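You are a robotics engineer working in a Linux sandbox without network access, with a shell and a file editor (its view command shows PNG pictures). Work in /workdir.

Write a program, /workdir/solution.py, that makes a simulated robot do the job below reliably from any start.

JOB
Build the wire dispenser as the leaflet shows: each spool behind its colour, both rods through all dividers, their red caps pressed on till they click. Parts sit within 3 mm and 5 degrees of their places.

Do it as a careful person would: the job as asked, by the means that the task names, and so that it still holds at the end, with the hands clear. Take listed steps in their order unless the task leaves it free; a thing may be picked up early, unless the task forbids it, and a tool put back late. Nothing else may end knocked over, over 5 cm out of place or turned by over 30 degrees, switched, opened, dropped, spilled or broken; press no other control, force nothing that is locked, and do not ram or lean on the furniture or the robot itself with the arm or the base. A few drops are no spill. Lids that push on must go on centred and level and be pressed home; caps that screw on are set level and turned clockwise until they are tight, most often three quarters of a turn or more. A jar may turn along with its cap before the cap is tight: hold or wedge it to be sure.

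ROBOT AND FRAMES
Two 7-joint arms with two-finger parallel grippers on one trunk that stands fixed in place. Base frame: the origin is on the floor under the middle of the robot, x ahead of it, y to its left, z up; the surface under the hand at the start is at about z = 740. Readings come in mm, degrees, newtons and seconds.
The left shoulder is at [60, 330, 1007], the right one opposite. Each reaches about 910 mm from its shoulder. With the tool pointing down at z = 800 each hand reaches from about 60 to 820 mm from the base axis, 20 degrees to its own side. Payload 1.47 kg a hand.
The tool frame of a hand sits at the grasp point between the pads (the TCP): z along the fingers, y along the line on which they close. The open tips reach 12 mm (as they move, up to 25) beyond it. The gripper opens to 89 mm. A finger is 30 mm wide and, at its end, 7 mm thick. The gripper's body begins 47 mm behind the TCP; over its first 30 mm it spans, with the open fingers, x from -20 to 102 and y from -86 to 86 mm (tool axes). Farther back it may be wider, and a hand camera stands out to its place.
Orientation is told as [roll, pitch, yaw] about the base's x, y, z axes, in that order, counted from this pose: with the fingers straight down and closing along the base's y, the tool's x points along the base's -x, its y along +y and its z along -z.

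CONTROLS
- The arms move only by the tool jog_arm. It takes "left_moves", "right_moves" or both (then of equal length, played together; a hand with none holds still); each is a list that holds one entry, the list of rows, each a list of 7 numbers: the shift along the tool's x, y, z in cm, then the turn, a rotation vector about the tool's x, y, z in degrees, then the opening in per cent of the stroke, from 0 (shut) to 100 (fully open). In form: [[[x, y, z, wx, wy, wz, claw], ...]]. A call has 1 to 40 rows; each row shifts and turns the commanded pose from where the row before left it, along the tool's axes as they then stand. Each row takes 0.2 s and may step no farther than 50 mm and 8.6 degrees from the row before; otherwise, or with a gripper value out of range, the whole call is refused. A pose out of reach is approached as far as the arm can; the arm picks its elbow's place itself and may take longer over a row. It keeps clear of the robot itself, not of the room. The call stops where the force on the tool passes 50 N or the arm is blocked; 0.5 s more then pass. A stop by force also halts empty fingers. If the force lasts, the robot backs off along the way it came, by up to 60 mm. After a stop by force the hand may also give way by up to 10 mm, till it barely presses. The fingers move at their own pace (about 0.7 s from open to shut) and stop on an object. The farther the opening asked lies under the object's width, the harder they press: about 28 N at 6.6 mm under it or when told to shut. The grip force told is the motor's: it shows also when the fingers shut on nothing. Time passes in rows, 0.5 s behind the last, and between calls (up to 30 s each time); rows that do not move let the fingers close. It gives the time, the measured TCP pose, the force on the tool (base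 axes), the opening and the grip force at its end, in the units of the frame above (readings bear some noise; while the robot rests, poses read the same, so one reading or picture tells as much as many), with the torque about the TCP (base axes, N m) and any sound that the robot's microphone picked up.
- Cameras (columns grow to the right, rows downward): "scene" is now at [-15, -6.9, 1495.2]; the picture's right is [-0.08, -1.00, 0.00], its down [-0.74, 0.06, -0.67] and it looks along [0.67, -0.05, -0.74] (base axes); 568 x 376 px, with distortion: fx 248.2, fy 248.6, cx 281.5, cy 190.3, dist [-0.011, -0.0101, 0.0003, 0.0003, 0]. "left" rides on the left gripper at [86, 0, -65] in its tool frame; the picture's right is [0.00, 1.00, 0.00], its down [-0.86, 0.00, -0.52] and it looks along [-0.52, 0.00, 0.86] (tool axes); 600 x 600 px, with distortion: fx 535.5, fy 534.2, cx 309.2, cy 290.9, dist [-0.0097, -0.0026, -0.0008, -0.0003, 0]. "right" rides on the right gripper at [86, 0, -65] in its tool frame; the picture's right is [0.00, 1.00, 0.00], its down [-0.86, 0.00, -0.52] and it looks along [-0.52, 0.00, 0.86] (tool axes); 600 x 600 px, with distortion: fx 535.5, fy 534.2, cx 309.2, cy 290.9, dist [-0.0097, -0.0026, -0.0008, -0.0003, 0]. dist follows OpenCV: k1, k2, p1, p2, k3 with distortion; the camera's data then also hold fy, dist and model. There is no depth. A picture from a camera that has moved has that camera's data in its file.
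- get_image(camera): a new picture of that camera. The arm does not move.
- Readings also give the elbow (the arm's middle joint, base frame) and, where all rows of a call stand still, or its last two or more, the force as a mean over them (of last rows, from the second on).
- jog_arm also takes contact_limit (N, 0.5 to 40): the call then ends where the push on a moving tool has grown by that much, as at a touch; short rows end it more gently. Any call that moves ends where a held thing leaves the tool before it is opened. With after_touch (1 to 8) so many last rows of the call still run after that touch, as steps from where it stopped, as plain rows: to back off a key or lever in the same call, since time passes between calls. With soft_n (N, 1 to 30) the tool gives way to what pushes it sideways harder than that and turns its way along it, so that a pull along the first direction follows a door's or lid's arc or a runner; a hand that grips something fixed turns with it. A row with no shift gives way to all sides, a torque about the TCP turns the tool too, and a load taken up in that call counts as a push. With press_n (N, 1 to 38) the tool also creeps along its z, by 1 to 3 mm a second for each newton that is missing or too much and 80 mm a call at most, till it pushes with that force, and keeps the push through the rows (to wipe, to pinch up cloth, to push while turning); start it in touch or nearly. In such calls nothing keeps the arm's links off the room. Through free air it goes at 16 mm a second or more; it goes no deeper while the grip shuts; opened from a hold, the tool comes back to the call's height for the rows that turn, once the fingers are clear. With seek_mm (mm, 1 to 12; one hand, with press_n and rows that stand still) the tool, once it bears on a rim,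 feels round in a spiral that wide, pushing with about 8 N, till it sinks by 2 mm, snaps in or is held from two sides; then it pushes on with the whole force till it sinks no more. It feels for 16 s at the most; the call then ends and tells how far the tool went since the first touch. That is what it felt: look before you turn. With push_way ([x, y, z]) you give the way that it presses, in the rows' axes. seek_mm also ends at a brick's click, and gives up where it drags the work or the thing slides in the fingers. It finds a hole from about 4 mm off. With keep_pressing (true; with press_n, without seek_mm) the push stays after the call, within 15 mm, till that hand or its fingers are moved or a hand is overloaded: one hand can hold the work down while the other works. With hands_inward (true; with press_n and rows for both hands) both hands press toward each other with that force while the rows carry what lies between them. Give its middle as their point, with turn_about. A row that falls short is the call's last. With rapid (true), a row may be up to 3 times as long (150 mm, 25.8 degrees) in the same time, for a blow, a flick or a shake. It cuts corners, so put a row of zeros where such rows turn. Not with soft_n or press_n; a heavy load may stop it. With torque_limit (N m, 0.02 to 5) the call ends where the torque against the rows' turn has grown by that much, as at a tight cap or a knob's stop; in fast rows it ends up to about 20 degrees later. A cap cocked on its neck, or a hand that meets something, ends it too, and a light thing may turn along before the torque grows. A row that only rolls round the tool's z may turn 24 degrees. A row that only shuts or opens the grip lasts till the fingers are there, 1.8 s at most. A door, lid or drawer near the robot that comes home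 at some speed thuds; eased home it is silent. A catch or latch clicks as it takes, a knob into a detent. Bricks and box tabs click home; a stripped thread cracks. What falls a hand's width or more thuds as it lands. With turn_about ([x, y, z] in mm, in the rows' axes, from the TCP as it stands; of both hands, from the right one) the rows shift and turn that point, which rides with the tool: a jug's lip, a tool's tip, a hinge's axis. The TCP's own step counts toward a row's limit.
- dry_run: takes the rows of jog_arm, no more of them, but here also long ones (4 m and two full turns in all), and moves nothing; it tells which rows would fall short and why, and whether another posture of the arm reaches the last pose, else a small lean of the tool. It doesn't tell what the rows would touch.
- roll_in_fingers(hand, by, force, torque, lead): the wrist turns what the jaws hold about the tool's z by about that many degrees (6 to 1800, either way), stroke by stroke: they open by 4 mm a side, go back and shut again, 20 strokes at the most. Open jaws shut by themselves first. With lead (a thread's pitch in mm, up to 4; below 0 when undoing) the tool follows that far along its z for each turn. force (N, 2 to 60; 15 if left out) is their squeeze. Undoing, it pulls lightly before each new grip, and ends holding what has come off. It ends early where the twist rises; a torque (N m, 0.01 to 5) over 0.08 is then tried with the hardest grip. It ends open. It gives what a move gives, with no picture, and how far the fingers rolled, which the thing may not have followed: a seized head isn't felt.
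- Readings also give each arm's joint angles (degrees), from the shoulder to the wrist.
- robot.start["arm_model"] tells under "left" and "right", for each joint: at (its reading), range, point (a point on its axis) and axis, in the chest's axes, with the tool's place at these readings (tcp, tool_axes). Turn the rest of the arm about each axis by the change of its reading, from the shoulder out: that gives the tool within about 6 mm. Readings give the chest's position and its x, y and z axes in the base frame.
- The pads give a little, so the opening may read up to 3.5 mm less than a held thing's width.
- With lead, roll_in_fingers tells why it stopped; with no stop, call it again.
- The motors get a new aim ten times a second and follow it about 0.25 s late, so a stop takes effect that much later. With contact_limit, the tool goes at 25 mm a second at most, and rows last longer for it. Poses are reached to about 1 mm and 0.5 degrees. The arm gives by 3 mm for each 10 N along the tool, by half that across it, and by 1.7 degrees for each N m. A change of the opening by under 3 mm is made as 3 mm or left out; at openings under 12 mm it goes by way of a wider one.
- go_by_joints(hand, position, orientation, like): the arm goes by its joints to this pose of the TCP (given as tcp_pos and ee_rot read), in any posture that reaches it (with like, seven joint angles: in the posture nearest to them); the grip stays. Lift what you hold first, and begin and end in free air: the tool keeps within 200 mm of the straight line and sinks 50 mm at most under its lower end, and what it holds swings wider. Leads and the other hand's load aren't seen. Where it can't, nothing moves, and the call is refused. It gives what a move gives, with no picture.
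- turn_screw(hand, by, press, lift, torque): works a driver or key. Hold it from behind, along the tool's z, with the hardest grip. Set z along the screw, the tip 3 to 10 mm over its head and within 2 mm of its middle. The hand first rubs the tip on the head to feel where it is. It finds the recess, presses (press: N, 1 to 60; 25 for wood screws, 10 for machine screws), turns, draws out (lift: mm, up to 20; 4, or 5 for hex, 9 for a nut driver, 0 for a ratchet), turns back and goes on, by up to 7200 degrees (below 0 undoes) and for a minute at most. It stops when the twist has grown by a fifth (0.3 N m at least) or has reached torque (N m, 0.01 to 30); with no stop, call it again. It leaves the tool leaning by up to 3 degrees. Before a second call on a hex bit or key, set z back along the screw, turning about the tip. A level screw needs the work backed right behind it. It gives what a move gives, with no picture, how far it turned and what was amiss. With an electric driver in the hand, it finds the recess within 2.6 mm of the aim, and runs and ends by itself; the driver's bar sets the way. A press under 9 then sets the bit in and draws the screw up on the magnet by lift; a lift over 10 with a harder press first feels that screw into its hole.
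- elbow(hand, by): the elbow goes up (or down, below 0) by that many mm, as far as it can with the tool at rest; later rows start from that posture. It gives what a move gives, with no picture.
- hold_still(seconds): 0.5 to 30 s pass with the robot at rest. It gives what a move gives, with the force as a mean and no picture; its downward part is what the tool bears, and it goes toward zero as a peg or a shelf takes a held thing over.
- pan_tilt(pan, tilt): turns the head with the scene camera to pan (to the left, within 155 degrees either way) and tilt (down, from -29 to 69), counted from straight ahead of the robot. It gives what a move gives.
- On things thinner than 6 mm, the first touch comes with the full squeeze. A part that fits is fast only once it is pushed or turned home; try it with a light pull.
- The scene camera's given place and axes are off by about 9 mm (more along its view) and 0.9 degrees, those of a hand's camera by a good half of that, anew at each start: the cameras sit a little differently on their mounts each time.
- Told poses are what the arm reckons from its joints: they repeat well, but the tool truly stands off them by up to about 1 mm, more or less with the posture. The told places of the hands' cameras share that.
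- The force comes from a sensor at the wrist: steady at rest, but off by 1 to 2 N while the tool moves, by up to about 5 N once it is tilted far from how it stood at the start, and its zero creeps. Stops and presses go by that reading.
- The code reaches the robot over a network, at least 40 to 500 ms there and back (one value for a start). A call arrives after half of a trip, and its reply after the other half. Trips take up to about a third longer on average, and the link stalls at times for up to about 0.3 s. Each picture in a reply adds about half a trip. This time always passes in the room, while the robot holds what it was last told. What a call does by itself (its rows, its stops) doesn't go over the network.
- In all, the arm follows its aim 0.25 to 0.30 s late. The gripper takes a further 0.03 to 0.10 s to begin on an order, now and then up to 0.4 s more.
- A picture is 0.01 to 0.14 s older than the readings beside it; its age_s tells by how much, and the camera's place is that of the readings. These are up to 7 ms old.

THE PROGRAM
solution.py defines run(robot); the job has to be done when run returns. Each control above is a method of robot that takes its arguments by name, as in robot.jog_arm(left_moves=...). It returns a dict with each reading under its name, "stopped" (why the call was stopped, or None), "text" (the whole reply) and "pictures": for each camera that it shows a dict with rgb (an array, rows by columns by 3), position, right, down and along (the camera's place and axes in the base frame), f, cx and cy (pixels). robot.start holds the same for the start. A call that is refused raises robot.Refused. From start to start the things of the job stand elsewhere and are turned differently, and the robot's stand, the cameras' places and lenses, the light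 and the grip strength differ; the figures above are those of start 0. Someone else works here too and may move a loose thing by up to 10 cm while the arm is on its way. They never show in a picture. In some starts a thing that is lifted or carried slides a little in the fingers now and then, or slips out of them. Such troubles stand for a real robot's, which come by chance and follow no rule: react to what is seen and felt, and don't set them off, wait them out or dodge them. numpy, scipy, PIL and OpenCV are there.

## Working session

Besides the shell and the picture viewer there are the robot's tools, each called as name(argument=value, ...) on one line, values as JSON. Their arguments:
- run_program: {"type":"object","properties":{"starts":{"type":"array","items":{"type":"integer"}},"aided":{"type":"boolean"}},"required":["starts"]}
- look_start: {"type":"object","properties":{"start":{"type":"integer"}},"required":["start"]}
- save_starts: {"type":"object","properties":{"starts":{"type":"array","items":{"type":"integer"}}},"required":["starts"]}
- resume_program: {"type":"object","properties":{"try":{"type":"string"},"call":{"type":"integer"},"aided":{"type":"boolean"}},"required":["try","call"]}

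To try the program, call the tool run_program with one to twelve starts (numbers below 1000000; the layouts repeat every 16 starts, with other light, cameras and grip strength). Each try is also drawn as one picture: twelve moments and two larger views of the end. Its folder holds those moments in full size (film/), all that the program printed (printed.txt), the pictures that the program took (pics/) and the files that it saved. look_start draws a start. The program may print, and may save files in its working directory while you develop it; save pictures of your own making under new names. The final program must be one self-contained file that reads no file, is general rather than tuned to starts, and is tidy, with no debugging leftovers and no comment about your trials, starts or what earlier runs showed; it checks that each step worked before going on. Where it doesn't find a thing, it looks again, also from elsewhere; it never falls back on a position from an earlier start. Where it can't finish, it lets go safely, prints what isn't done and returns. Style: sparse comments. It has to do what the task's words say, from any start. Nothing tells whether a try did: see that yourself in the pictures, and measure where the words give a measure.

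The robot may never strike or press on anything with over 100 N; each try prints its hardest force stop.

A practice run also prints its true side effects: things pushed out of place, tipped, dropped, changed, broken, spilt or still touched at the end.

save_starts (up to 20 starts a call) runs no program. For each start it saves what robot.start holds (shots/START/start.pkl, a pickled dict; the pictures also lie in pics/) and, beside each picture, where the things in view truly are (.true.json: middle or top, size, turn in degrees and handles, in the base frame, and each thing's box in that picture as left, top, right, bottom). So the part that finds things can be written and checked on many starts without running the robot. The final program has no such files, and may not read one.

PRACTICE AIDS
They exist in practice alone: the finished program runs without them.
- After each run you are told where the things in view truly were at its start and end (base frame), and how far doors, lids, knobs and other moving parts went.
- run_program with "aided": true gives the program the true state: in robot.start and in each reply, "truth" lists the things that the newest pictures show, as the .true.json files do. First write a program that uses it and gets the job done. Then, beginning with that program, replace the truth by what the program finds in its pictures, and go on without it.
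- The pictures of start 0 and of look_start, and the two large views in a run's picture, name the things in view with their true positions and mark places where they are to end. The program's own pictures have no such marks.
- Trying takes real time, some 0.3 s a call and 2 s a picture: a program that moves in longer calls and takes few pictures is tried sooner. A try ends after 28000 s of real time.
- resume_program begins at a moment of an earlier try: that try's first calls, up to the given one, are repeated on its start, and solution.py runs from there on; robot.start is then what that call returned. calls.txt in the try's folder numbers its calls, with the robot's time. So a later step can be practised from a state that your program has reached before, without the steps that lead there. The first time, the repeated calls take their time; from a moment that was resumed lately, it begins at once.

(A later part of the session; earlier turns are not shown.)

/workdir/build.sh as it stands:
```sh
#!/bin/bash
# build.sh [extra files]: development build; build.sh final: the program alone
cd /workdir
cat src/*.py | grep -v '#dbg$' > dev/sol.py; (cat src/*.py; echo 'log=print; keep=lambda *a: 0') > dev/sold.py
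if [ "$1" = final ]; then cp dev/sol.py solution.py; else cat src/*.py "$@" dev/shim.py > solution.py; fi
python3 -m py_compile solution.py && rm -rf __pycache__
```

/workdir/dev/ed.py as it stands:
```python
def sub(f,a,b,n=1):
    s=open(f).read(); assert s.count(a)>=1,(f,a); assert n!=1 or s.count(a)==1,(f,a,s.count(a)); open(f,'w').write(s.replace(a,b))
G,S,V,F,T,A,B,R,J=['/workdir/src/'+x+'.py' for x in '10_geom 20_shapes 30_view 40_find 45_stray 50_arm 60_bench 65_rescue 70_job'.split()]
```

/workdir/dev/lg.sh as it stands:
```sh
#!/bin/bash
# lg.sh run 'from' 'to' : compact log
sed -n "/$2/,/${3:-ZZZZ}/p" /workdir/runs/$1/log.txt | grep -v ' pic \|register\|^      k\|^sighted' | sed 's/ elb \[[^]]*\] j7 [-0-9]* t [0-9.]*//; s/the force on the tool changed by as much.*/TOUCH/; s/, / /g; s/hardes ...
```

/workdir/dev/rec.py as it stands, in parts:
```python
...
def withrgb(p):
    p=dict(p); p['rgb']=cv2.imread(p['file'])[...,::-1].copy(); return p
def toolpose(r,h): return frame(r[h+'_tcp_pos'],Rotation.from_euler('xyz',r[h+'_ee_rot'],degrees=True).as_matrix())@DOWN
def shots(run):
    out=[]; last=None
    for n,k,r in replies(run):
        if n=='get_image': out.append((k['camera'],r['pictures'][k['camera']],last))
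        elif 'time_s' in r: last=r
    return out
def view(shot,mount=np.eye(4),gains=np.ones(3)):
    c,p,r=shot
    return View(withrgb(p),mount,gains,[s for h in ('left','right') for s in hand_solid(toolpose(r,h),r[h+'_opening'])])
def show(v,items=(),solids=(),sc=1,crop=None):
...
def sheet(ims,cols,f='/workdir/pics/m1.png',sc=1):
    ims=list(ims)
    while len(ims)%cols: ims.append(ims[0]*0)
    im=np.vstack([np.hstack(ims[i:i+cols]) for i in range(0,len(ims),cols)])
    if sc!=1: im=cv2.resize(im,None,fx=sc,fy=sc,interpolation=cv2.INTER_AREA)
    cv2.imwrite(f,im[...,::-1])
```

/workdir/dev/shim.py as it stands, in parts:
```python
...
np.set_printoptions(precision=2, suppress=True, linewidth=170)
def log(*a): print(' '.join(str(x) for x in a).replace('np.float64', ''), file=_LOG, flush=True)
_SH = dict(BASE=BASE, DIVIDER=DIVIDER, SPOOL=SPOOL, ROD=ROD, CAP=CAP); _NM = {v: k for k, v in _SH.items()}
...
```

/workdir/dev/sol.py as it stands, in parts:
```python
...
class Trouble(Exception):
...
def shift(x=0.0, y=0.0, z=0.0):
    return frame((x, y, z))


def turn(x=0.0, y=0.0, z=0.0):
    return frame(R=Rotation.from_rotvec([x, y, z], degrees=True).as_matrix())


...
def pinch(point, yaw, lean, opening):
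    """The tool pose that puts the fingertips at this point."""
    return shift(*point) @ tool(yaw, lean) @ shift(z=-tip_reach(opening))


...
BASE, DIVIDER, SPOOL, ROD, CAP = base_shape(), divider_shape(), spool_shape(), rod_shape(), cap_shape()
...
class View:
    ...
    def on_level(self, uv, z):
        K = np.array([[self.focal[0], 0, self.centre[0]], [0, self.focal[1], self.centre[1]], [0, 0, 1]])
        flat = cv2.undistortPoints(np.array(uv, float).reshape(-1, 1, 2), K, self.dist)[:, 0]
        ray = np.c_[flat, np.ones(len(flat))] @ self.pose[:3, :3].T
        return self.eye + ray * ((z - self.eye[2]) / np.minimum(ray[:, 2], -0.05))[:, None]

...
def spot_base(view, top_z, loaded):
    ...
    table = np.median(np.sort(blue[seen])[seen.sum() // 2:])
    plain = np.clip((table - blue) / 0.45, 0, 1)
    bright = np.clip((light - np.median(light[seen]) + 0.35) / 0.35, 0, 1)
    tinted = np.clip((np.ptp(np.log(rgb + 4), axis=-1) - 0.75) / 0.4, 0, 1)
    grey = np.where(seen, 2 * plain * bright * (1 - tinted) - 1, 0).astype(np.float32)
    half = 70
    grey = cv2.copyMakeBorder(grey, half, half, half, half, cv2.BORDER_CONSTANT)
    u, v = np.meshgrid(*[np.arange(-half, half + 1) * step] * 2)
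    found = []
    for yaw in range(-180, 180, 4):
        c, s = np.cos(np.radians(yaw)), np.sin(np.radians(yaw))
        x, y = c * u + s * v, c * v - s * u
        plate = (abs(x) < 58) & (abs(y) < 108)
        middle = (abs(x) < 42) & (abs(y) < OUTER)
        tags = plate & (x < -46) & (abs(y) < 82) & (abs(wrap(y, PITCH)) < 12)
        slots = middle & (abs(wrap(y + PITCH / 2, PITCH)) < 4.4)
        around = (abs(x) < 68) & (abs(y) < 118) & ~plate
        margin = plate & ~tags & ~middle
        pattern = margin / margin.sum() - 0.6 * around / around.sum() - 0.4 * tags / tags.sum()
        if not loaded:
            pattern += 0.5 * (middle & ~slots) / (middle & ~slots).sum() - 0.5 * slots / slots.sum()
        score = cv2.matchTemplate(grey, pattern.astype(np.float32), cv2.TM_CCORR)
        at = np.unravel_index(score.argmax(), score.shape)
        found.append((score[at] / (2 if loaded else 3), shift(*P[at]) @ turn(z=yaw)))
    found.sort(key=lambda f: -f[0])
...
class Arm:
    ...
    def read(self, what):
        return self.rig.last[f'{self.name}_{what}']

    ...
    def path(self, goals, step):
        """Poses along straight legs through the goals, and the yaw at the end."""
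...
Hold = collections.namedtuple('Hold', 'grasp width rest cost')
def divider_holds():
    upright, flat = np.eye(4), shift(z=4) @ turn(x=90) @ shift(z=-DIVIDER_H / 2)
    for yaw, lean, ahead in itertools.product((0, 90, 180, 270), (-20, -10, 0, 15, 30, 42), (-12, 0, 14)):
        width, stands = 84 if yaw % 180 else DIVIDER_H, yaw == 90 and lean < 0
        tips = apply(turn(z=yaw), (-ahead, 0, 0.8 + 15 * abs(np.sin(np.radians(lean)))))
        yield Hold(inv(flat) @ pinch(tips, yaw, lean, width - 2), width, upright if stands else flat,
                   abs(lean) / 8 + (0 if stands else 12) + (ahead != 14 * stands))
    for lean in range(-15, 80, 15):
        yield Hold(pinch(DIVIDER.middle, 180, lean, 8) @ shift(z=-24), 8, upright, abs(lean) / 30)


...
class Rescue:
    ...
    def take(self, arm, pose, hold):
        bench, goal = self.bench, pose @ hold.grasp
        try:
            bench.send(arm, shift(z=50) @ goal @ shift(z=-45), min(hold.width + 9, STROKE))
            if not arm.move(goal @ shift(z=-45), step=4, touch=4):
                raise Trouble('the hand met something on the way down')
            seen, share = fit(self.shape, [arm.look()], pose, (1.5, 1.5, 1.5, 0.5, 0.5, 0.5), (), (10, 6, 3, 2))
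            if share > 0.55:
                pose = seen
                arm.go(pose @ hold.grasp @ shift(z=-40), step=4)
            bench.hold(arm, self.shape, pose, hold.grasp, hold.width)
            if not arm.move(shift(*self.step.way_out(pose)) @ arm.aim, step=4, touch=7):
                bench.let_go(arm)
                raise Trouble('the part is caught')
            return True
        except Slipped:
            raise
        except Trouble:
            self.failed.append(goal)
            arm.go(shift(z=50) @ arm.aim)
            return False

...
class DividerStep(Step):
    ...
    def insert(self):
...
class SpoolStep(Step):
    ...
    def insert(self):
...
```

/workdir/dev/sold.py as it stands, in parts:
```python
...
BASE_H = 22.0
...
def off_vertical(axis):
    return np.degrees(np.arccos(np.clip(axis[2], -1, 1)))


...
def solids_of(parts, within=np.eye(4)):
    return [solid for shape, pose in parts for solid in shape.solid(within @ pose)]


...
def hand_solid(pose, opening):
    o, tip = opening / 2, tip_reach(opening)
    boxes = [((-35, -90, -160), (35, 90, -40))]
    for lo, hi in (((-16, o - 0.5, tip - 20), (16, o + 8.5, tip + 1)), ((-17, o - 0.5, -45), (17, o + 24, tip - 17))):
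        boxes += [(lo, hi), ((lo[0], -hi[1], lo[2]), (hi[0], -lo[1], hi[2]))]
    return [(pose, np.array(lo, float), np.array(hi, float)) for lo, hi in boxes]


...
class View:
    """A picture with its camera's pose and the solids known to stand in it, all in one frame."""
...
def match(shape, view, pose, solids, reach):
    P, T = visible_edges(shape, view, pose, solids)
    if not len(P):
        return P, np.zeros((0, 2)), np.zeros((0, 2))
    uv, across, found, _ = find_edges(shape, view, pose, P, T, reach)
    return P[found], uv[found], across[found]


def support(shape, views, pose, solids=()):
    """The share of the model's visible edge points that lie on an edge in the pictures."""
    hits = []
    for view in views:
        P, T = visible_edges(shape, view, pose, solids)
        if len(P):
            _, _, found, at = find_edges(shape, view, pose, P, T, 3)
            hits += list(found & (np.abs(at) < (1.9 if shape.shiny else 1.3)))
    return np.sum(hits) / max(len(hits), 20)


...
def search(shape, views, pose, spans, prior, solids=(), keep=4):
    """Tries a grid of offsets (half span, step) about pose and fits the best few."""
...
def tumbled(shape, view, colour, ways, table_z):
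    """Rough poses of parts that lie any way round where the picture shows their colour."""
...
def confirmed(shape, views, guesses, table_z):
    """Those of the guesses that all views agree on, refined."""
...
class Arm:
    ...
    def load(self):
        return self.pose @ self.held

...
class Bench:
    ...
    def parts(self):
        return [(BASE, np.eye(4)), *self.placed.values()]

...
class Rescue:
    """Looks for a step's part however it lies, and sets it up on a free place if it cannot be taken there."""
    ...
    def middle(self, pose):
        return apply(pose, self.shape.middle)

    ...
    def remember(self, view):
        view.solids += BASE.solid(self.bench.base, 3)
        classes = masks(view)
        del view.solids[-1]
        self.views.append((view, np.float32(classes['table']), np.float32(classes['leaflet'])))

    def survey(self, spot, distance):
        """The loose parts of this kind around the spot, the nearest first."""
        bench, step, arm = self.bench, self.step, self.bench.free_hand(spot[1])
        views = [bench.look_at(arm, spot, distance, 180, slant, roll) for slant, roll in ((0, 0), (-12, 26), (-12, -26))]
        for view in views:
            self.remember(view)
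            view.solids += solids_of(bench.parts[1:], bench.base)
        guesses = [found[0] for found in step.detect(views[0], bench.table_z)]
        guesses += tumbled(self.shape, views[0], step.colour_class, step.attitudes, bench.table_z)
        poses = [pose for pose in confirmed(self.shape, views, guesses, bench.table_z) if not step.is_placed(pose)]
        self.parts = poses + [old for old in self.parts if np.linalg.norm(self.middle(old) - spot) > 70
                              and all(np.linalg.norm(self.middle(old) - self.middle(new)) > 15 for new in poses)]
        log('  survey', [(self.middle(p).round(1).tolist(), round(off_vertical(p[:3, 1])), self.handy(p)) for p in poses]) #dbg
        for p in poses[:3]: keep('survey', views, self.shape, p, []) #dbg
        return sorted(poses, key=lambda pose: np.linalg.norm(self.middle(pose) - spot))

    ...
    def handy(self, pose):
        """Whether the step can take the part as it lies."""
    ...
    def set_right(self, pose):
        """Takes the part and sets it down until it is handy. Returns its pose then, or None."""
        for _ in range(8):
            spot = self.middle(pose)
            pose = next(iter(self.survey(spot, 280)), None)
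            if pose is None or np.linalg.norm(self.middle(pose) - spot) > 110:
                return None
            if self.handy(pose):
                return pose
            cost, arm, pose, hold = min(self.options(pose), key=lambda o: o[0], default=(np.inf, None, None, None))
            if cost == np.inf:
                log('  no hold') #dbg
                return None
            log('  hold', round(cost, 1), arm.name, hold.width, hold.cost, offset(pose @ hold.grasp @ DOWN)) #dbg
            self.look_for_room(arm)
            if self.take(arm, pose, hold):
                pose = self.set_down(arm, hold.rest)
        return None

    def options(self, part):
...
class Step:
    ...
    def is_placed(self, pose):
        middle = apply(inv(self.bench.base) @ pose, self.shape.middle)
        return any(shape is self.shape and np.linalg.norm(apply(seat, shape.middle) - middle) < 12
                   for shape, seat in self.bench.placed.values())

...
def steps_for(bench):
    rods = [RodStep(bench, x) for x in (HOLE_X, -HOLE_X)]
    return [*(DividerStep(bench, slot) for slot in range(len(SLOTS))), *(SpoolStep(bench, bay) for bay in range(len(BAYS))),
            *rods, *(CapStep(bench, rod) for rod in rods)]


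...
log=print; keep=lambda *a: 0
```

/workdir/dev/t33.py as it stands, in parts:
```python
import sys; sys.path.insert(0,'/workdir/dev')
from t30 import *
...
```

```bash
cd /workdir; for s in 16 20 27 19; do echo "#### $s"; W=130 dev/lg.sh 023_start$s '== divider 1' | grep '^==\|DROPPED\|survey\|hold\|  !\|landed\|set down\|close\|near' | sed 's/np.True_/T/; s/False/F/; s/True/T/' | cut -c1-110 | head -${N:-62}; done > /tmp/o.txt; sed -n '/#### 16/,/#### 20/p' /tmp/o.txt; sed -n '/#### 19/,$p' /tmp/o.txt
```

```text
#### 16
== divider 1 call 61
  near [698.21 137.94 745.47   0.04  -0.03   0.21] 0.89
DROPPED
  !! Slipped('a part slipped out of the left hand')
== divider 2 call 87
  near [698.83 174.64 747.38  -0.1   -0.06   0.27] 0.78
DROPPED
  !! Slipped('a part slipped out of the left hand')
  survey [([717.3 87.5 780.5] 90 T) ([698.8 212.7 786.7] 89 np.T_)]
  near [717.25  87.48 740.77  -0.02  -0.06  20.85] 0.81
== divider 3 call 141
  near [698.09 212.1  745.59   0.1   -0.03   0.05] 0.87
DROPPED
  !! Slipped('a part slipped out of the left hand')
  survey [([632.6 -72.2 765.4] 0 F)]
  survey [([632.3 -73.1 765.5] 0 F)]
  hold 15.0 right 84 12.0 [632.25 -73.09 776.74  -0.18  -0.09  95.55]
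  close [ 0.14  0.03  0.23  0.01 -0.04  0.1 ] 0.99
  set down [433.4  -58.8  743.17  90.     0.09   0.09] 0.0
  landed [ 0.26  0.24  0.46 -0.02 -0.    0.04]
  survey [([433.5 -100.1 743.4] 0 F)]
  hold 3.4 right 84 1.25 [ 433.59 -116.72  756.92    8.14   -8.03   89.91]
  close [-0.06  0.14  0.05 -0.3   0.02  0.11] 0.82
  set down [433.48  20.2  739.17   0.     0.   179.89] 0.0
  landed [-0.7   0.44  0.93 -0.01 -0.14 -0.03]
  survey [([434.6 19.8 780.9] 90 T)]
  near [434.65  19.73 740.46  -0.03   0.01   0.1 ] 0.92
== divider 4 call 278
  near [697.95 248.99 745.03  -0.03   0.01   0.27] 0.87
DROPPED
  !! Slipped('a part slipped out of the left hand')
  survey [([667.3 83.0 753.4] 14 F)]
  survey [([666.9 83.0 753.4] 14 F)]
  hold 11.8 right 84 2.25 [666.47  88.87 768.95  19.15 -18.89  91.75]
  close [ 0.05  0.21  0.63 -0.25  0.1   0.03] 0.92
  set down [ 433.39  -99.96  739.17   -0.     -0.   -179.89] 0.0
  landed [-0.43 -0.57  9.72  0.1   0.1   0.14]
  survey [([434.9 -100.2 780.7] 89 T)]
  near [ 434.99 -100.53  740.49   -0.1    -0.05    0.49] 0.87
== divider 5 call 383
  near [698.14 286.15 745.34  -0.03  -0.06   0.25] 0.82
DROPPED
  !! Slipped('a part slipped out of the left hand')
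  survey [([617.8 -107.8 798.0] 115 F)]
  survey []
  near [698.58 323.43 747.34   0.07  -0.07   0.28] 0.84
  !! BaseLost('the base is not where it was')
  !! BaseLost('the base is not where it was')
  !! BaseLost('the base is not where it was')
  set down [433.42 -40.88 739.17   0.     0.   -89.83] 0.0
  landed [-0.01  0.32  1.07 -0.12  0.05 -0.12]
#### 20
#### 19
== divider 1 call 61
  near [747.69 187.77 746.    -0.02  -0.07   0.15] 0.85
DROPPED
  !! Slipped('a part slipped out of the left hand')
  survey [([718.0 100.4 757.8] 18 F) ([748.1 262.2 787.1] 89 T) ([748.2 225.7 787.0] 89 np.T_) ([748.2 300.0 7
  survey [([717.6 100.5 757.8] 19 F) ([747.9 226.6 786.8] 87 T)]
  hold 17.5 left 82.0 15.75 [716.02 100.92 776.65 -17.61   2.15 175.89]
  close [-0.39  0.67  0.18  0.    0.02 -0.38] 0.99
  set down [523.68  10.44 743.65  69.36 -69.16 -69.16] 0.0
  landed [ 0.18  1.23 -0.56 -0.04  0.02 -0.01]
  survey [([483.5 8.9 743.6] 0 F)]
  hold 3.6 left 84 1.25 [467.04   8.82 757.21   0.27  -9.98   0.02]
  close [ 0.34  0.68 -0.43 -0.01 -0.02  0.25] 0.82
  set down [ 482.68 -109.68  739.65    0.      0.     -0.17] 0.0
  landed [ 1.57 -1.08  0.39 -0.03 -0.35 -0.07]
  survey [([483.1 -110.1 780.5] 90 T)]
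  near [ 483.21 -110.91  740.41    0.09   -0.04   -0.26] 0.9
== divider 2 call 197
  near [747.89 225.   747.5    0.08  -0.11   0.14] 0.84
DROPPED
  !! Slipped('a part slipped out of the left hand')
== divider 3 call 222
  near [748.04 261.9  747.58   0.05  -0.13   0.15] 0.76
DROPPED
  !! Slipped('a part slipped out of the left hand')
  survey [([721.1 119.7 756.5] 18 F) ([743.0 290.9 794.1] 88 False)]
  survey [([720.9 119.7 756.4] 18 F)]
  hold 4.2 left 84 1.25 [721.12 108.09 774.37  -6.13   6.02  90.74]
  close [ 0.5  -0.03 -0.08 -0.3   0.03 -0.11] 0.89
  set down [482.83  10.6  739.65   0.     0.     0.  ] 0.0
  landed [ 0.02  0.27  0.21 -0.02 -0.14  0.08]
  survey [([482.8 11.0 781.0] 90 T)]
  near [482.6   10.69 740.88   0.09   0.01   0.13] 0.88
== divider 4 call 316
  near [747.67 298.72 746.17   0.    -0.01   0.18] 0.89
DROPPED
  !! Slipped('a part slipped out of the left hand')
  survey []
  near [747.54 335.79 745.57   0.09   0.03   0.14] 0.85
== divider 5 call 381
  near [748.08 373.03 746.73   0.06  -0.04   0.08] 0.84
DROPPED
  !! Slipped('a part slipped out of the left hand')
  survey [([741.7 234.5 761.2] 1 F)]
  survey [([741.4 234.3 762.0] 0 F)]
  hold 12.2 left 82.0 12.0 [ 741.41  234.31  773.9    -0.02   -0.01 -169.87]
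  close [-0.32 -0.07  0.   -0.06  0.08  0.06] 0.93
  set down [523.74  10.33 743.65  69.29 -69.27 -69.27] 0.0
  landed [ 0.35  0.28 -0.92 -0.07 -0.2  -0.05]
  survey [([482.7 10.2 743.9] 0 F)]
  hold 3.6 left 84 1.25 [466.19  10.14 757.56   0.2   -9.97  -0.14]
  close [ 0.11  0.17 -0.52  0.07 -0.03  0.16] 0.81
  set down [ 482.74 -109.69  739.65    0.      0.     -0.  ] 0.0
  landed [ 1.04 -0.33  0.24  0.04 -0.07  0.05]
  survey [([483.8 -109.1 781.3] 90 T)]
  near [ 483.7  -110.17  740.7    -0.04    0.03    0.09] 0.88
== divider 6 call 515
  survey []
  survey []
  survey []
  survey []
  survey []
```

```bash
cd /workdir && W=130 dev/lg.sh 023_start16 '== divider 5' >/dev/null; sed -n '/== divider 5/,$p' runs/023_start16/log.txt | grep ' pic \|guess\|survey\|register\|plate\|found' | head -50 | cut -c1-100 | paste - - | column -t -s$'\t'; echo; sed -n '/== divider 4/,/== divider 5/p' runs/023_start19/log.txt | grep ' pic \|guess\|survey' | head -30 | cut -c1-100 | paste - - | column -t -s$'\t'
```

```text
bash: column: command not found
bash: column: command not found
```

```bash
cd /workdir && sed -n '/== divider 5/,$p' runs/023_start16/log.txt | grep ' pic \|guess\|survey\|register\|plate\|found' | head -48 | cut -c1-70 | paste - - ; echo; sed -n '/== divider 4/,/== divider 5/p' runs/023_start19/log.txt | grep ' pic \|guess\|survey' | head -26 | cut -c1-70 | paste - - 
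```

```text
  #386 pic 92 left	  #390 pic 93 left
  #392 pic 94 left	  #404 pic 95 left
   plate [-0.29  0.14  0.05  0.01  0.   -0.07] 0.62 0.89	   register [-0.29  0.14  0.05  0.01  0.   -0.07] 0.89
  #406 pic 96 left	   plate [ 0.06 -0.15 -0.11 -0.02 -0.03  0.06] 0.61 0.92
   register [ 0.06 -0.15 -0.11 -0.02 -0.03  0.06] 0.92	  #412 pic 97 right
  #414 pic 98 right	  #417 pic 99 right
   guess 0.15 [ 623. -126.  790.] tilt 89.0 low 8.7	   guess 0.2 [ 605. -119.  792.] tilt 80.0 low 9.5
   guess 0.32 [ 710. -257.  783.] tilt 87.0 low -2.8	   guess 0.19 [ 648. -112.  787.] tilt 87.0 low -5.2
   guess 0.5 [ 695. -261.  754.] tilt 74.0 low -34.9	   guess 0.38 [ 578. -124.  763.] tilt 81.0 low -20.5
   guess 0.95 [ 618. -108.  798.] tilt 65.0 low 19.7	  survey [([617.8, -107.8, 798.0], 115, False)]
  #419 pic 100 right	  #421 pic 101 right
  #424 pic 102 right	   guess 0.18 [ 606. -114.  815.] tilt 83.0 low 34.8
   guess 0.25 [ 618. -106.  865.] tilt 65.0 low 76.2	   guess 0.36 [ 591. -114.  784.] tilt 86.0 low 1.1
   guess 0.27 [ 714. -243.  787.] tilt 86.0 low 1.7	   guess 0.24 [576. -76. 804.] tilt 67.0 low 19.3
  survey []	  #426 pic 103 left
  #428 pic 104 left	  #430 pic 105 left
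  #441 pic 106 right	   plate [ 0.21 -1.03  0.54  0.04  0.02 -0.06] 0.52 0.79
   register [ 0.32 -1.14  0.68  0.03  0.04 -0.09] 0.52	  #443 pic 107 right
  #444 pic 108 left	   register [ 0.16 -0.01  0.71  0.03 -0.02 -0.14] 0.86
   plate [-0.7   1.25 -0.05  0.   -0.01  0.18] 0.55 0.79	   register [-0.27  1.37  0.29 -0.01  0.06  0.11] 0.55
  #446 pic 109 right	  #447 pic 110 left
   register [ 0.09 -1.31  0.68  0.06  0.    0.02] 0.88	   plate [-0.7   1.18 -0.23  0.02  0.01  0.04] 0.45 0.71
   register [-0.14  1.4   0.1  -0.05  0.01 -0.17] 0.45	  #454 pic 111 right
base found [588.64 -70.14 761.17   0.     0.     0.13]	  #461 pic 112 right

  #318 pic 75 left	  #320 pic 76 left
  #322 pic 77 left	  #334 pic 78 left
  #336 pic 79 left	  #341 pic 80 right
  #343 pic 81 right	  #346 pic 82 right
   guess 0.21 [ 763. -203.  791.] tilt 88.0 low 5.2	   guess 0.36 [ 732. -183.  789.] tilt 66.0 low 1.6
   guess 0.29 [ 746. -185.  809.] tilt 66.0 low 29.8	  survey []
  #348 pic 83 left	  #351 pic 84 left
  #353 pic 85 left	  #364 pic 86 right
  #366 pic 87 right	  #367 pic 88 left
  #369 pic 89 right	  #370 pic 90 left
  #379 pic 91 left	  #381 pic 92 left
```

```bash
cd /workdir && cat > dev/pp.py <<'E'
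import sys; sys.path.insert(0,'/workdir/dev')
from rec import *
# pp.py scale cols run:pic,pic ... : the program's pictures by their number in the log
ims=[]
for a in sys.argv[3:]:
    run,ps=a.split(':'); sh=shots(run)
    for p in ps.split(','):
        im=show(view(sh[int(p)-1])).copy(); cv2.putText(im,p,(4,22),0,0.8,(255,255,0),2); ims.append(im)
sheet(ims,int(sys.argv[2]),sc=float(sys.argv[1]))
E
python3 dev/pp.py 0.66 3 023_start16:97,100,101 023_start19:78,80,81
```

```text
(no output)
```

View /workdir/pics/m1.png

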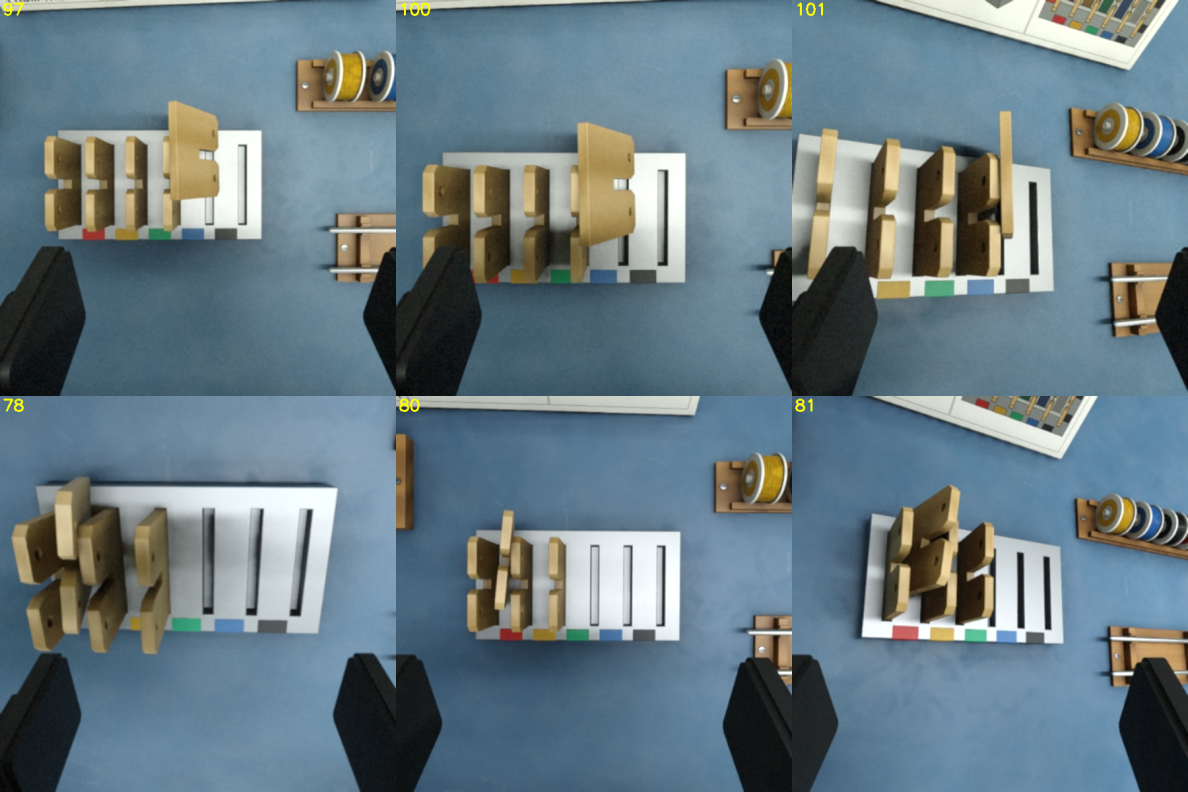

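```bash
cd /workdir && python3 - <<'E'
import sys; sys.path.insert(0,'dev')
from ed import *
sub(R,'''    def survey(self, spot, distance):
''','''    def survey(self, spot, distance, expected=()):
''')
sub(R,'''        for view in views:
            self.remember(view)
            view.solids += solids_of(bench.parts[1:], bench.base)
        guesses = [found[0] for found in step.detect(views[0], bench.table_z)]
        guesses += tumbled(self.shape, views[0], step.colour_class, step.attitudes, bench.table_z)
        poses = [pose for pose in confirmed(self.shape, views, guesses, bench.table_z) if not step.is_placed(pose)]
''','''        poses = self.parts_in(views, expected)
''')
sub(R,'''    def survey(self, spot, distance, expected=()):
''','''    def parts_in(self, views, expected):
        bench, step = self.bench, self.step
        guesses = [*expected, *(found[0] for rise in (0, BASE_H) for found in step.detect(views[0], bench.table_z + rise))]
        for view in views:
            self.remember(view)
            view.solids += solids_of(bench.parts[1:], bench.base)
        guesses += [pose for view in views for pose in tumbled(self.shape, view, step.colour_class, step.attitudes, bench.table_z)]
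        loose = [pose for pose in guesses if not step.is_placed(pose)]
        return [pose for pose in confirmed(self.shape, views, loose, bench.table_z) if not step.is_placed(pose)]

    def survey(self, spot, distance, expected=()):
''')
sub(R,'''self.survey(spot, 280)''','''self.survey(spot, 280, [pose])''')
E
./build.sh; cat > dev/t34.py <<'E'
import sys,re,time; sys.path.insert(0,'/workdir/dev')
from rec import *
import sold as S
S.log=lambda *a: None
def surveys(run):
    """(first pic, step name, state call) of each survey"""
    pic=None; out=[]
    for l in open(f'/workdir/runs/{run}/log.txt'):
        m=re.match(r'== (.*) call (\d+)',l)
        if m: name,call=m[1],int(m[2])
        m=re.search(r' pic (\d+) (\w+)',l)
        if m: pic=int(m[1])
        if l.startswith('  survey'): out.append((pic-2,name,call,l.strip()))
    return out
class Fake: pass
def setup(run,name,call):
    st=pickle.load(open(f'/workdir/runs/{run}/state_{call}.pkl','rb')); r=Fake(); r.start=dict(st['last'],arm_model=st['model'])
    b=S.Bench(r); vars(b).update(st['job']); b.placed={k:(getattr(S,s),p) for k,(s,p) in st['placed'].items()}
    for a,d in zip(b.rig.arms,st['arms']): a.mount,a.gains=d['mount'],d['gains']
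    return b,[s for s in S.steps_for(b) if s.name==name][0]
def views_of(b,sh,pic):
    out=[]
    for c,p,r in sh[pic-1:pic+2]:
        a=getattr(b,c); out.append(S.View(withrgb(p),a.mount,a.gains,[s for h in ('left','right') for s in S.hand_solid(toolpose(r,h),r[h+'_opening'])]))
    return out
if __name__=='__main__':
  for a in sys.argv[1:]:
    run,_,ps=a.partition(':'); sh=shots(run)
    for pic,name,call,line in surveys(run):
        if ps and str(pic) not in ps.split(','): continue
        b,step=setup(run,name,call); r=S.Rescue(step); t=time.time(); r.parts=r.parts_in(views_of(b,sh,pic),[])
        print(run,pic,name,[(r.middle(p).round().astype(int).tolist(),round(S.off_vertical(p[:3,1])),round(S.off_vertical(p[:3,2])),bool(r.handy(p)),round(min([o[0] for o in r.options(p)],default=-1),1)) for p in r.parts],round(time.time()-t,1),'s; was',line.count('(['))
E
python3 dev/t34.py 023_start16:97,100 023_start19:80 | sed 's/np.float64//g'
```

```text
023_start16 97 divider 5 [([618, -108, 798], 115, 155, False, (19.0))] 43.5 s; was 1
023_start16 100 divider 5 [([618, -107, 797], 114, 156, False, (19.3))] 32.1 s; was 0
023_start19 80 divider 4 [([659, 47, 802], 77, 13, False, (inf))] 31.8 s; was 0
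```

```bash
cd /workdir && python3 - <<'E'
import sys; sys.path.insert(0,'dev')
from ed import *
sub(R,'''    for lean in range(-15, 80, 15):
        yield Hold(pinch(DIVIDER.middle, 180, lean, 8) @ shift(z=-24), 8, upright, abs(lean) / 30)
''','''    for lean, (x, z) in itertools.product(range(-15, 140, 15), ((0, -24), (0, -33), (-22, -31), (22, -31))):
        rest, cost = (upright, abs(lean) / 30) if lean < 80 else (shift(z=42) @ turn(y=90), 12)
        yield Hold(pinch(DIVIDER.middle, 180, lean, 8) @ shift(x, 0, z), 8, rest, cost + abs(x) / 15 + abs(z + 24) / 6)
''')
sub(R,'''        guesses += [pose for view in views for pose in tumbled(self.shape, view, step.colour_class, step.attitudes, bench.table_z)]
        loose = [pose for pose in guesses if not step.is_placed(pose)]
        return [pose for pose in confirmed(self.shape, views, loose, bench.table_z) if not step.is_placed(pose)]
''','''        found = []
        for view in views:
            guesses += tumbled(self.shape, view, step.colour_class, step.attitudes, bench.table_z)
            found = confirmed(self.shape, views, [*found, *(pose for pose in guesses if not step.is_placed(pose))], bench.table_z)
            found, guesses = [pose for pose in found if not step.is_placed(pose)], []
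            if any(np.linalg.norm((self.middle(pose) - spot)[:2]) < 70 for pose in found):
                break
        return found
''')
sub(R,'def parts_in(self, views, expected):','def parts_in(self, views, spot, expected):')
sub(R,'self.parts_in(views, expected)','self.parts_in(views, spot, expected)')
s=open('dev/t34.py').read().replace("r.parts=r.parts_in(views_of(b,sh,pic),[])","vs=views_of(b,sh,pic); r.parts=r.parts_in(vs,vs[0].on_level(vs[0].centre,760)[0],[])"); open('dev/t34.py','w').write(s)
E
./build.sh; python3 dev/t34.py 023_start16:97,100 023_start19:80 | sed 's/np.float64//g';  sed -n '/#### 20/,/#### 19/p' /tmp/o.txt | grep -v 'near\|DROP\|Slipped\|close\|landed' | cut -c1-100 | head -70
```

```text
023_start16 97 divider 5 [([618, -108, 798], 115, 155, False, (19.0))] 17.4 s; was 1
023_start16 100 divider 5 [([618, -107, 797], 114, 156, False, (19.3))] 28.2 s; was 0
023_start19 80 divider 4 [([659, 48, 802], 77, 13, False, (7.4))] 37.3 s; was 0
#### 20
== divider 1 call 68
  survey [([646.8 153.5 759.2] 23 F) ([697.8 274.5 786.8] 90 T) ([697.9 311.6 786.8] 90 np.T_)]
  survey [([646.6 153.4 759.2] 23 F) ([697.8 275.7 786.1] 88 False)]
  hold 3.9 left 84 1.25 [646.03 143.68 778.26 -10.18  10.68  86.38]
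  set down [432.18  59.96 739.42   0.     0.    -0.07] 0.0
  survey [([431.8 61.0 780.9] 90 T)]
== divider 2 call 175
  survey [([618.5 129.3 802.0] 77 F)]
  survey [([618.2 129.9 801.7] 76 F)]
  hold 21.5 left 84 15.75 [618.17 144.52 812.74 -35.97 -36.37 -84.92]
  set down [432.   101.33 743.42  90.     0.16   0.16] 0.0
  survey [([431.7 59.1 743.9] 0 F)]
  hold 3.4 left 84 1.25 [431.61  75.6  757.5   -7.73  -7.88 -89.48]
  set down [432.15 -59.67 739.42   0.     0.     0.29] 0.0
  survey [([431.5 -59.3 780.6] 89 T)]
== divider 3 call 313
  survey [([697.7 349.2 787.1] 89 T) ([682.1 171.7 753.5] 11 F) ([697.6 385.3 787.3] 90 np.T_)]
  survey [([681.9 172.0 753.4] 11 F)]
  hold 15.9 left 84 14.25 [676.35 184.71 769.65   3.37  -2.12 -70.81]
  set down [ 432.45   19.21  743.42    0.18 -127.2  -127.2 ] 0.0
  survey [([432.7 59.4 743.7] 0 F)]
  hold 3.4 left 84 1.25 [432.59  75.89 757.27  -7.76  -8.   -89.63]
  ! the fingers met something on the way down
  survey [([446.5 117.7 743.6] 0 F)]
  hold 3.3 left 84 1.25 [446.41 134.23 757.27  -7.6   -8.01 -89.66]
  set down [432.34   0.21 739.42   0.     0.     0.09] 0.0
  survey [([432.1 0.7 780.7] 90 T)]
== divider 4 call 469
  survey [([514.0 177.0 743.6] 0 F) ([696.6 383.8 788.4] 89 False)]
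  survey [([513.9 177.1 743.6] 0 F)]
  hold 3.5 left 84 1.25 [507.56 192.28 757.27  -5.86  -8.76 -67.22]
  set down [432.36  60.65 739.42   0.     0.    -0.1 ] 0.0
  survey [([433.2 59.8 780.7] 90 T)]
#### 27
== divider 1 call 58
== divider 2 call 84
== divider 3 call 107
  survey [([656.0 27.6 751.9] 14 F) ([698.6 199.0 786.2] 89 T)]
  survey [([655.7 27.4 752.4] 14 F)]
  hold 14.8 left 84 13.25 [655.62  26.55 766.18   3.26   2.99 -96.66]
  set down [ 433.17 -131.04  742.76    0.05 -127.26 -127.26] 0.0
  survey [([433.5 -91.6 742.6] 0 F)]
  hold 2.7 right 84 1.25 [433.44 -75.11 756.22  -7.96  -7.73 -89.32]
  set down [ 433.14 -210.04  738.76   -0.     -0.   -179.82] 0.0
  survey [([433.2 -210.7 779.8] 90 T)]
== divider 4 call 240
  survey [([681.8 10.3 755.3] 18 F)]
  survey [([681.5 10.1 755.3] 18 F)]
  hold 4.6 left 84 1.25 [678.98  -1.03 773.41  -5.49   6.93  77.05]
  set down [432.87 -90.02 738.76   0.     0.    -0.04] 0.0
  survey [([433.0 -90.0 780.1] 90 T)]
== divider 5 call 357
  survey [([678.4 105.8 760.8] 0 F) ([691.5 258.4 796.6] 90 False)]
  survey [([678.3 105.9 760.9] 0 F)]
  hold 2.8 left 84 1.25 [679.31  89.42 774.52   8.09  -7.81  93.56]
  set down [433.22 -89.49 738.76   0.     0.     0.1 ] 0.0
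  survey [([434.3 -89.9 780.4] 90 T)]
== divider 6 call 473
  survey [([664.3 158.3 760.9] 0 F)]
  survey [([663.9 158.3 760.9] 0 F)]
  hold 2.9 left 84 1.25 [662.99 141.79 774.52   7.76  -7.92  86.59]
  set down [433.17 -89.84 738.76   0.     0.     0.02] 0.0
  survey [([432.4 -90.2 780.1] 90 T)]
== the red spool call 587
#### 19
```

```bash
cd /workdir && grep -B22 -A3 'fingers met' runs/023_start20/log.txt | grep -v 'guess\|^      k' | sed 's/ elb \[[^]]*\] j7 [-0-9]*//; s/, / /g' | cut -c1-170
```

```text
  survey [([432.7 59.4 743.7] 0 False)]
  hold 3.4 left 84 1.25 [432.59  75.89 757.27  -7.76  -8.   -89.63]
  elbow left 1 -> 5 1 [ 24.  11.  48. 129. -62.  70.  98.]
  #386 l [377.8 30.2 1059.5] [-0.2 31.2 179.7] F [0.6 0.3 -0.3] op 88.8 0.0 t 745.3 
  #387 pic 86 left
  #388 l [407.7 58.8 961.6] [0.0 8.7 -131.3] F [0.1 -0.3 0.1] op 88.8 0.0 t 747.8 
  #389 l [431.8 83.8 851.5] [-0.1 -10.1 -89.8] F [0.1 -0.1 0.2] op 88.8 0.1 t 750.2 
  #390 l [432.1 84.5 801.0] [-0.1 -10.0 -89.8] F [0.4 0.0 0.3] op 88.8 0.0 t 753.9 
  #391 pic 87 left
  close [ 1.91  0.62 -0.01 -0.09  0.26  0.02] 0.0
  #392 l [433.7 77.0 761.4] [0.5 -10.1 -89.8] F [-0.2 0.1 1.2] op 88.8 0.1 t 758.7 stopped in row 19 (left hand): the force on the tool changed by as much as was asked; t
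  #393 l [433.6 84.1 801.1] [0.3 -10.1 -89.8] F [0.1 0.0 0.0] op 88.8 0.0 t 760.8 
  ! the fingers met something on the way down
  #394 l [433.2 83.8 851.0] [0.3 -10.1 -89.8] F [0.0 0.1 0.2] op 88.8 0.1 t 762.3 
  #395 l [433.3 84.1 879.1] [0.4 -10.1 -89.8] F [-0.1 0.0 0.1] op 88.8 0.0 t 763.2 
  #396 l [411.8 70.5 902.4] [0.1 12.1 -138.7] F [0.0 -0.2 -0.2] op 88.8 0.0 t 765.3 
```

```bash
cd /workdir && python3 - <<'E'
import sys; sys.path.insert(0,'dev')
from ed import *
sub(R,'''            if share > 0.55:
                pose = seen
''','''            if share < 0.3:
                raise Trouble('the part is not where it was seen')
            if share > 0.55:
                pose = seen
''')
E
cat > /tmp/cfg.py <<'E'
SEED, STOP, WHICH, SKIPS = 1, 'the rear rod', ['spool'], [0, 1, 1, 1, 2]
E
./build.sh dev/x_slip.py /tmp/cfg.py; cat > dev/rs.sh <<'E'
#!/bin/bash
# rs.sh run [from]: the story of the recoveries
W=150 /workdir/dev/lg.sh $1 "== ${2:-divider 1}" | grep '^==\|survey\|hold\|  !\|set down\|near\|FAILED\|Error' | sed 's/np.True_/T/g; s/False/F/g; s/True/T/g; s/a part slipped out of the//' | awk '{if($0==p)n++; else {if(n)print "   x" n+1; n=0; print}; p=$0}' | cut -c1-${C:-110}
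E
chmod +x dev/rs.sh
```

```text
(no output)
```

run_program(starts=[16,20,27,19])

```text
start 16: the program ran to its end; ended at 1949 s after 996 calls; force stops 0; side effects: none; picture: runs/024_start16/film.png
truly, at the start (base frame, mm): plywood divider middle [698.0, 323.0, 787.0], turned -90.0 degrees; plywood divider middle [698.0, 286.0, 787.0], turned -90.0 degrees; plywood divider middle [698.0, 249.0, 787.0], turned -90.0 degrees; plywood divider middle [698.0, 212.0, 787.0], turned -90.0 degrees; plywood divider middle [698.0, 175.0, 787.0], turned -90.0 degrees; plywood divider middle [698.0, 138.0, 787.0], turned -90.0 degrees; red spool middle [699.0, -410.0, 771.0], turned -180.0 degrees; yellow spool middle [699.0, -260.0, 771.0], turned -180.0 degrees; green spool middle [699.0, -460.0, 771.0], turned -180.0 degrees; blue spool middle [699.0, -310.0, 771.0], turned -180.0 degrees; black spool middle [699.0, -360.0, 771.0], turned -180.0 degrees; locking rod middle [497.0, -355.0, 761.0], turned 0.0 degrees; locking rod middle [539.0, -355.0, 761.0], turned -180.0 degrees; rod cap middle [503.0, 200.0, 758.0], turned -173.0 degrees; rod cap middle [547.0, 200.0, 758.0], turned -173.0 degrees; dispenser base middle [588.0, -70.0, 751.0], turned -90.0 degrees
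truly, at the end (base frame, mm): plywood divider middle [588.0, -158.0, 789.0], turned -90.0 degrees; plywood divider middle [588.0, -123.0, 789.0], turned -90.0 degrees; plywood divider middle [588.0, -87.0, 789.0], turned -90.0 degrees; plywood divider middle [588.0, -53.0, 789.0], turned -90.0 degrees; plywood divider middle [588.0, -17.0, 789.0], turned -90.0 degrees; plywood divider middle [588.0, 17.0, 789.0], turned -90.0 degrees; red spool middle [588.0, 0.0, 792.0], turned -179.0 degrees; yellow spool middle [587.0, -35.0, 792.0], turned 180.0 degrees; green spool middle [588.0, -105.0, 792.0], turned 1.0 degrees; blue spool middle [433.0, -100.0, 765.0], turned -90.0 degrees; black spool middle [588.0, -139.0, 792.0], turned 0.0 degrees; locking rod middle [497.0, -355.0, 761.0], turned 0.0 degrees; locking rod middle [539.0, -355.0, 761.0], turned -180.0 degrees; rod cap middle [503.0, 200.0, 758.0], turned -173.0 degrees; rod cap middle [547.0, 200.0, 758.0], turned -173.0 degrees; dispenser base middle [588.0, -70.0, 751.0], turned -90.0 degrees
TROUBLE the red spool a part slipped out of the right hand
TROUBLE the yellow spool a part slipped out of the right hand
TROUBLE the green spool a part slipped out of the right hand
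TROUBLE the blue spool a part slipped out of the right hand
solution.py:175: RuntimeWarning: divide by zero encountered in divide
  spread = np.arccos(np.minimum(radius / np.hypot(eye[0], eye[2]), 1.0))
TROUBLE the blue spool the spool does not go into its notches
TROUBLE the blue spool the spool does not go into its notches
TROUBLE the black spool a part slipped out of the right hand

start 20: the program ran to its end; ended at 2513 s after 1030 calls; force stops 0; side effects: none; picture: runs/024_start20/film.png
truly, at the start (base frame, mm): plywood divider middle [698.0, 423.0, 787.0], turned -90.0 degrees; plywood divider middle [698.0, 386.0, 787.0], turned -90.0 degrees; plywood divider middle [698.0, 349.0, 787.0], turned -90.0 degrees; plywood divider middle [698.0, 312.0, 787.0], turned -90.0 degrees; plywood divider middle [698.0, 275.0, 787.0], turned -90.0 degrees; plywood divider middle [698.0, 238.0, 787.0], turned -90.0 degrees; red spool middle [699.0, -310.0, 771.0], turned -180.0 degrees; yellow spool middle [699.0, -160.0, 771.0], turned -180.0 degrees; green spool middle [699.0, -360.0, 771.0], turned -180.0 degrees; blue spool middle [699.0, -210.0, 771.0], turned -180.0 degrees; black spool middle [699.0, -260.0, 771.0], turned -180.0 degrees; locking rod middle [497.0, -255.0, 761.0], turned 0.0 degrees; locking rod middle [539.0, -255.0, 761.0], turned -180.0 degrees; rod cap middle [503.0, 300.0, 758.0], turned -173.0 degrees; rod cap middle [547.0, 300.0, 758.0], turned -173.0 degrees
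truly, at the end (base frame, mm): plywood divider middle [588.0, -57.0, 789.0], turned -90.0 degrees; plywood divider middle [588.0, -22.0, 789.0], turned -90.0 degrees; plywood divider middle [588.0, 13.0, 789.0], turned -90.0 degrees; plywood divider middle [588.0, 46.0, 789.0], turned -90.0 degrees; plywood divider middle [588.0, 84.0, 789.0], turned -90.0 degrees; plywood divider middle [588.0, 118.0, 789.0], turned -90.0 degrees; red spool middle [598.0, 70.0, 837.0], turned -100.0 degrees; yellow spool middle [434.0, 2.0, 765.0], turned -180.0 degrees; green spool middle [699.0, -360.0, 771.0], turned -180.0 degrees; blue spool middle [699.0, -210.0, 771.0], turned -180.0 degrees; black spool middle [699.0, -260.0, 771.0], turned -180.0 degrees; locking rod middle [497.0, -255.0, 761.0], turned 0.0 degrees; locking rod middle [539.0, -255.0, 761.0], turned -180.0 degrees; rod cap middle [503.0, 300.0, 758.0], turned -173.0 degrees; rod cap middle [547.0, 300.0, 758.0], turned -173.0 degrees; dispenser base middle [588.0, 30.0, 751.0], turned -90.0 degrees
TROUBLE the red spool a part slipped out of the right hand
solution.py:175: RuntimeWarning: divide by zero encountered in divide
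  spread = np.arccos(np.minimum(radius / np.hypot(eye[0], eye[2]), 1.0))
TROUBLE the red spool the part was not found
TROUBLE the red spool the part was not found
TROUBLE the red spool the part was not found
Not done: the red spool, the yellow spool, the green spool, the blue spool, the black spool, the rear rod, the front rod, the cap of the rear rod, the cap of the front rod (the part was not found).

start 27: the program ran to its end; ended at 942 s after 548 calls; force stops 0; side effects: none; picture: runs/024_start27/film.png
truly, at the start (base frame, mm): plywood divider middle [698.0, 273.0, 787.0], turned -90.0 degrees; plywood divider middle [698.0, 236.0, 787.0], turned -90.0 degrees; plywood divider middle [698.0, 199.0, 787.0], turned -90.0 degrees; plywood divider middle [698.0, 161.0, 787.0], turned -90.0 degrees; plywood divider middle [698.0, 124.0, 787.0], turned -90.0 degrees; plywood divider middle [698.0, 87.0, 787.0], turned -90.0 degrees; red spool middle [699.0, -460.0, 771.0], turned 180.0 degrees; yellow spool middle [699.0, -310.0, 771.0], turned -180.0 degrees; green spool middle [699.0, -510.0, 771.0], turned -180.0 degrees; blue spool middle [699.0, -360.0, 771.0], turned -180.0 degrees; black spool middle [699.0, -410.0, 771.0], turned 180.0 degrees; locking rod middle [497.0, -405.0, 761.0], turned 0.0 degrees; locking rod middle [539.0, -405.0, 761.0], turned -180.0 degrees; rod cap middle [503.0, 150.0, 758.0], turned -173.0 degrees; rod cap middle [547.0, 150.0, 758.0], turned -173.0 degrees; dispenser base middle [588.0, -120.0, 751.0], turned -90.0 degrees
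truly, at the end (base frame, mm): plywood divider middle [588.0, -208.0, 789.0], turned -90.0 degrees; plywood divider middle [588.0, -173.0, 789.0], turned -90.0 degrees; plywood divider middle [588.0, -138.0, 789.0], turned -90.0 degrees; plywood divider middle [588.0, -103.0, 789.0], turned -90.0 degrees; plywood divider middle [588.0, -67.0, 789.0], turned -90.0 degrees; plywood divider middle [588.0, -33.0, 789.0], turned -90.0 degrees; red spool middle [486.0, -260.0, 765.0], turned 179.0 degrees; yellow spool middle [589.0, -86.0, 792.0], turned 180.0 degrees; green spool middle [694.0, -470.0, 763.0], turned -48.0 degrees; blue spool middle [588.0, -155.0, 792.0], turned -180.0 degrees; black spool middle [694.0, -414.0, 763.0], turned 95.0 degrees; locking rod middle [497.0, -405.0, 761.0], turned 0.0 degrees; locking rod middle [539.0, -405.0, 761.0], turned -180.0 degrees; rod cap middle [503.0, 150.0, 758.0], turned -173.0 degrees; rod cap middle [547.0, 150.0, 758.0], turned -173.0 degrees; dispenser base middle [588.0, -120.0, 751.0], turned -90.0 degrees
TROUBLE divider 1 a part slipped out of the left hand
TROUBLE divider 4 a part slipped out of the left hand
TROUBLE the red spool a part slipped out of the right hand
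TROUBLE the yellow spool a part slipped out of the right hand
TROUBLE the green spool a part slipped out of the right hand
TROUBLE the blue spool a part slipped out of the right hand
TROUBLE the black spool a part slipped out of the right hand

start 19: the program ran to its end; ended at 2871 s after 1151 calls; force stops 0; side effects: none; picture: runs/024_start19/film.png
truly, at the start (base frame, mm): plywood divider middle [748.0, 373.0, 787.0], turned -90.0 degrees; plywood divider middle [748.0, 336.0, 787.0], turned -90.0 degrees; plywood divider middle [748.0, 299.0, 787.0], turned -90.0 degrees; plywood divider middle [748.0, 262.0, 787.0], turned -90.0 degrees; plywood divider middle [748.0, 225.0, 787.0], turned -90.0 degrees; plywood divider middle [748.0, 188.0, 787.0], turned -90.0 degrees; red spool middle [749.0, -360.0, 771.0], turned -180.0 degrees; yellow spool middle [749.0, -210.0, 771.0], turned -180.0 degrees; green spool middle [749.0, -410.0, 771.0], turned -180.0 degrees; blue spool middle [749.0, -260.0, 771.0], turned -180.0 degrees; black spool middle [749.0, -310.0, 771.0], turned -180.0 degrees; locking rod middle [547.0, -305.0, 761.0], turned 0.0 degrees; locking rod middle [589.0, -305.0, 761.0], turned -180.0 degrees; rod cap middle [553.0, 250.0, 758.0], turned -173.0 degrees
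truly, at the end (base frame, mm): plywood divider middle [638.0, -107.0, 789.0], turned -90.0 degrees; plywood divider middle [638.0, -72.0, 789.0], turned -90.0 degrees; plywood divider middle [639.0, -37.0, 789.0], turned -90.0 degrees; plywood divider middle [638.0, -2.0, 789.0], turned -90.0 degrees; plywood divider middle [638.0, 33.0, 789.0], turned -90.0 degrees; plywood divider middle [638.0, 68.0, 789.0], turned 90.0 degrees; red spool middle [638.0, 50.0, 792.0], turned 0.0 degrees; yellow spool middle [804.0, -135.0, 757.0], turned 152.0 degrees; green spool middle [749.0, -410.0, 771.0], turned -180.0 degrees; blue spool middle [485.0, -24.0, 765.0], turned 179.0 degrees; black spool middle [484.0, -73.0, 765.0], turned 180.0 degrees; locking rod middle [547.0, -305.0, 761.0], turned 0.0 degrees; locking rod middle [589.0, -305.0, 761.0], turned -180.0 degrees; rod cap middle [553.0, 250.0, 758.0], turned -173.0 degrees; rod cap middle [597.0, 250.0, 758.0], turned -173.0 degrees
TROUBLE divider 1 a part slipped out of the left hand
TROUBLE divider 1 the left hand did not get where it was sent
TROUBLE the red spool a part slipped out of the right hand
TROUBLE the yellow spool a part slipped out of the right hand
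solution.py:175: RuntimeWarning: divide by zero encountered in divide
  spread = np.arccos(np.minimum(radius / np.hypot(eye[0], eye[2]), 1.0))
TROUBLE the yellow spool the part was not found
TROUBLE the yellow spool the part was not found
TROUBLE the yellow spool the part was not found
Not done: the yellow spool, the green spool, the blue spool, the black spool, the rear rod, the front rod, the cap of the rear rod, the cap of the front rod (the part was not found).
```

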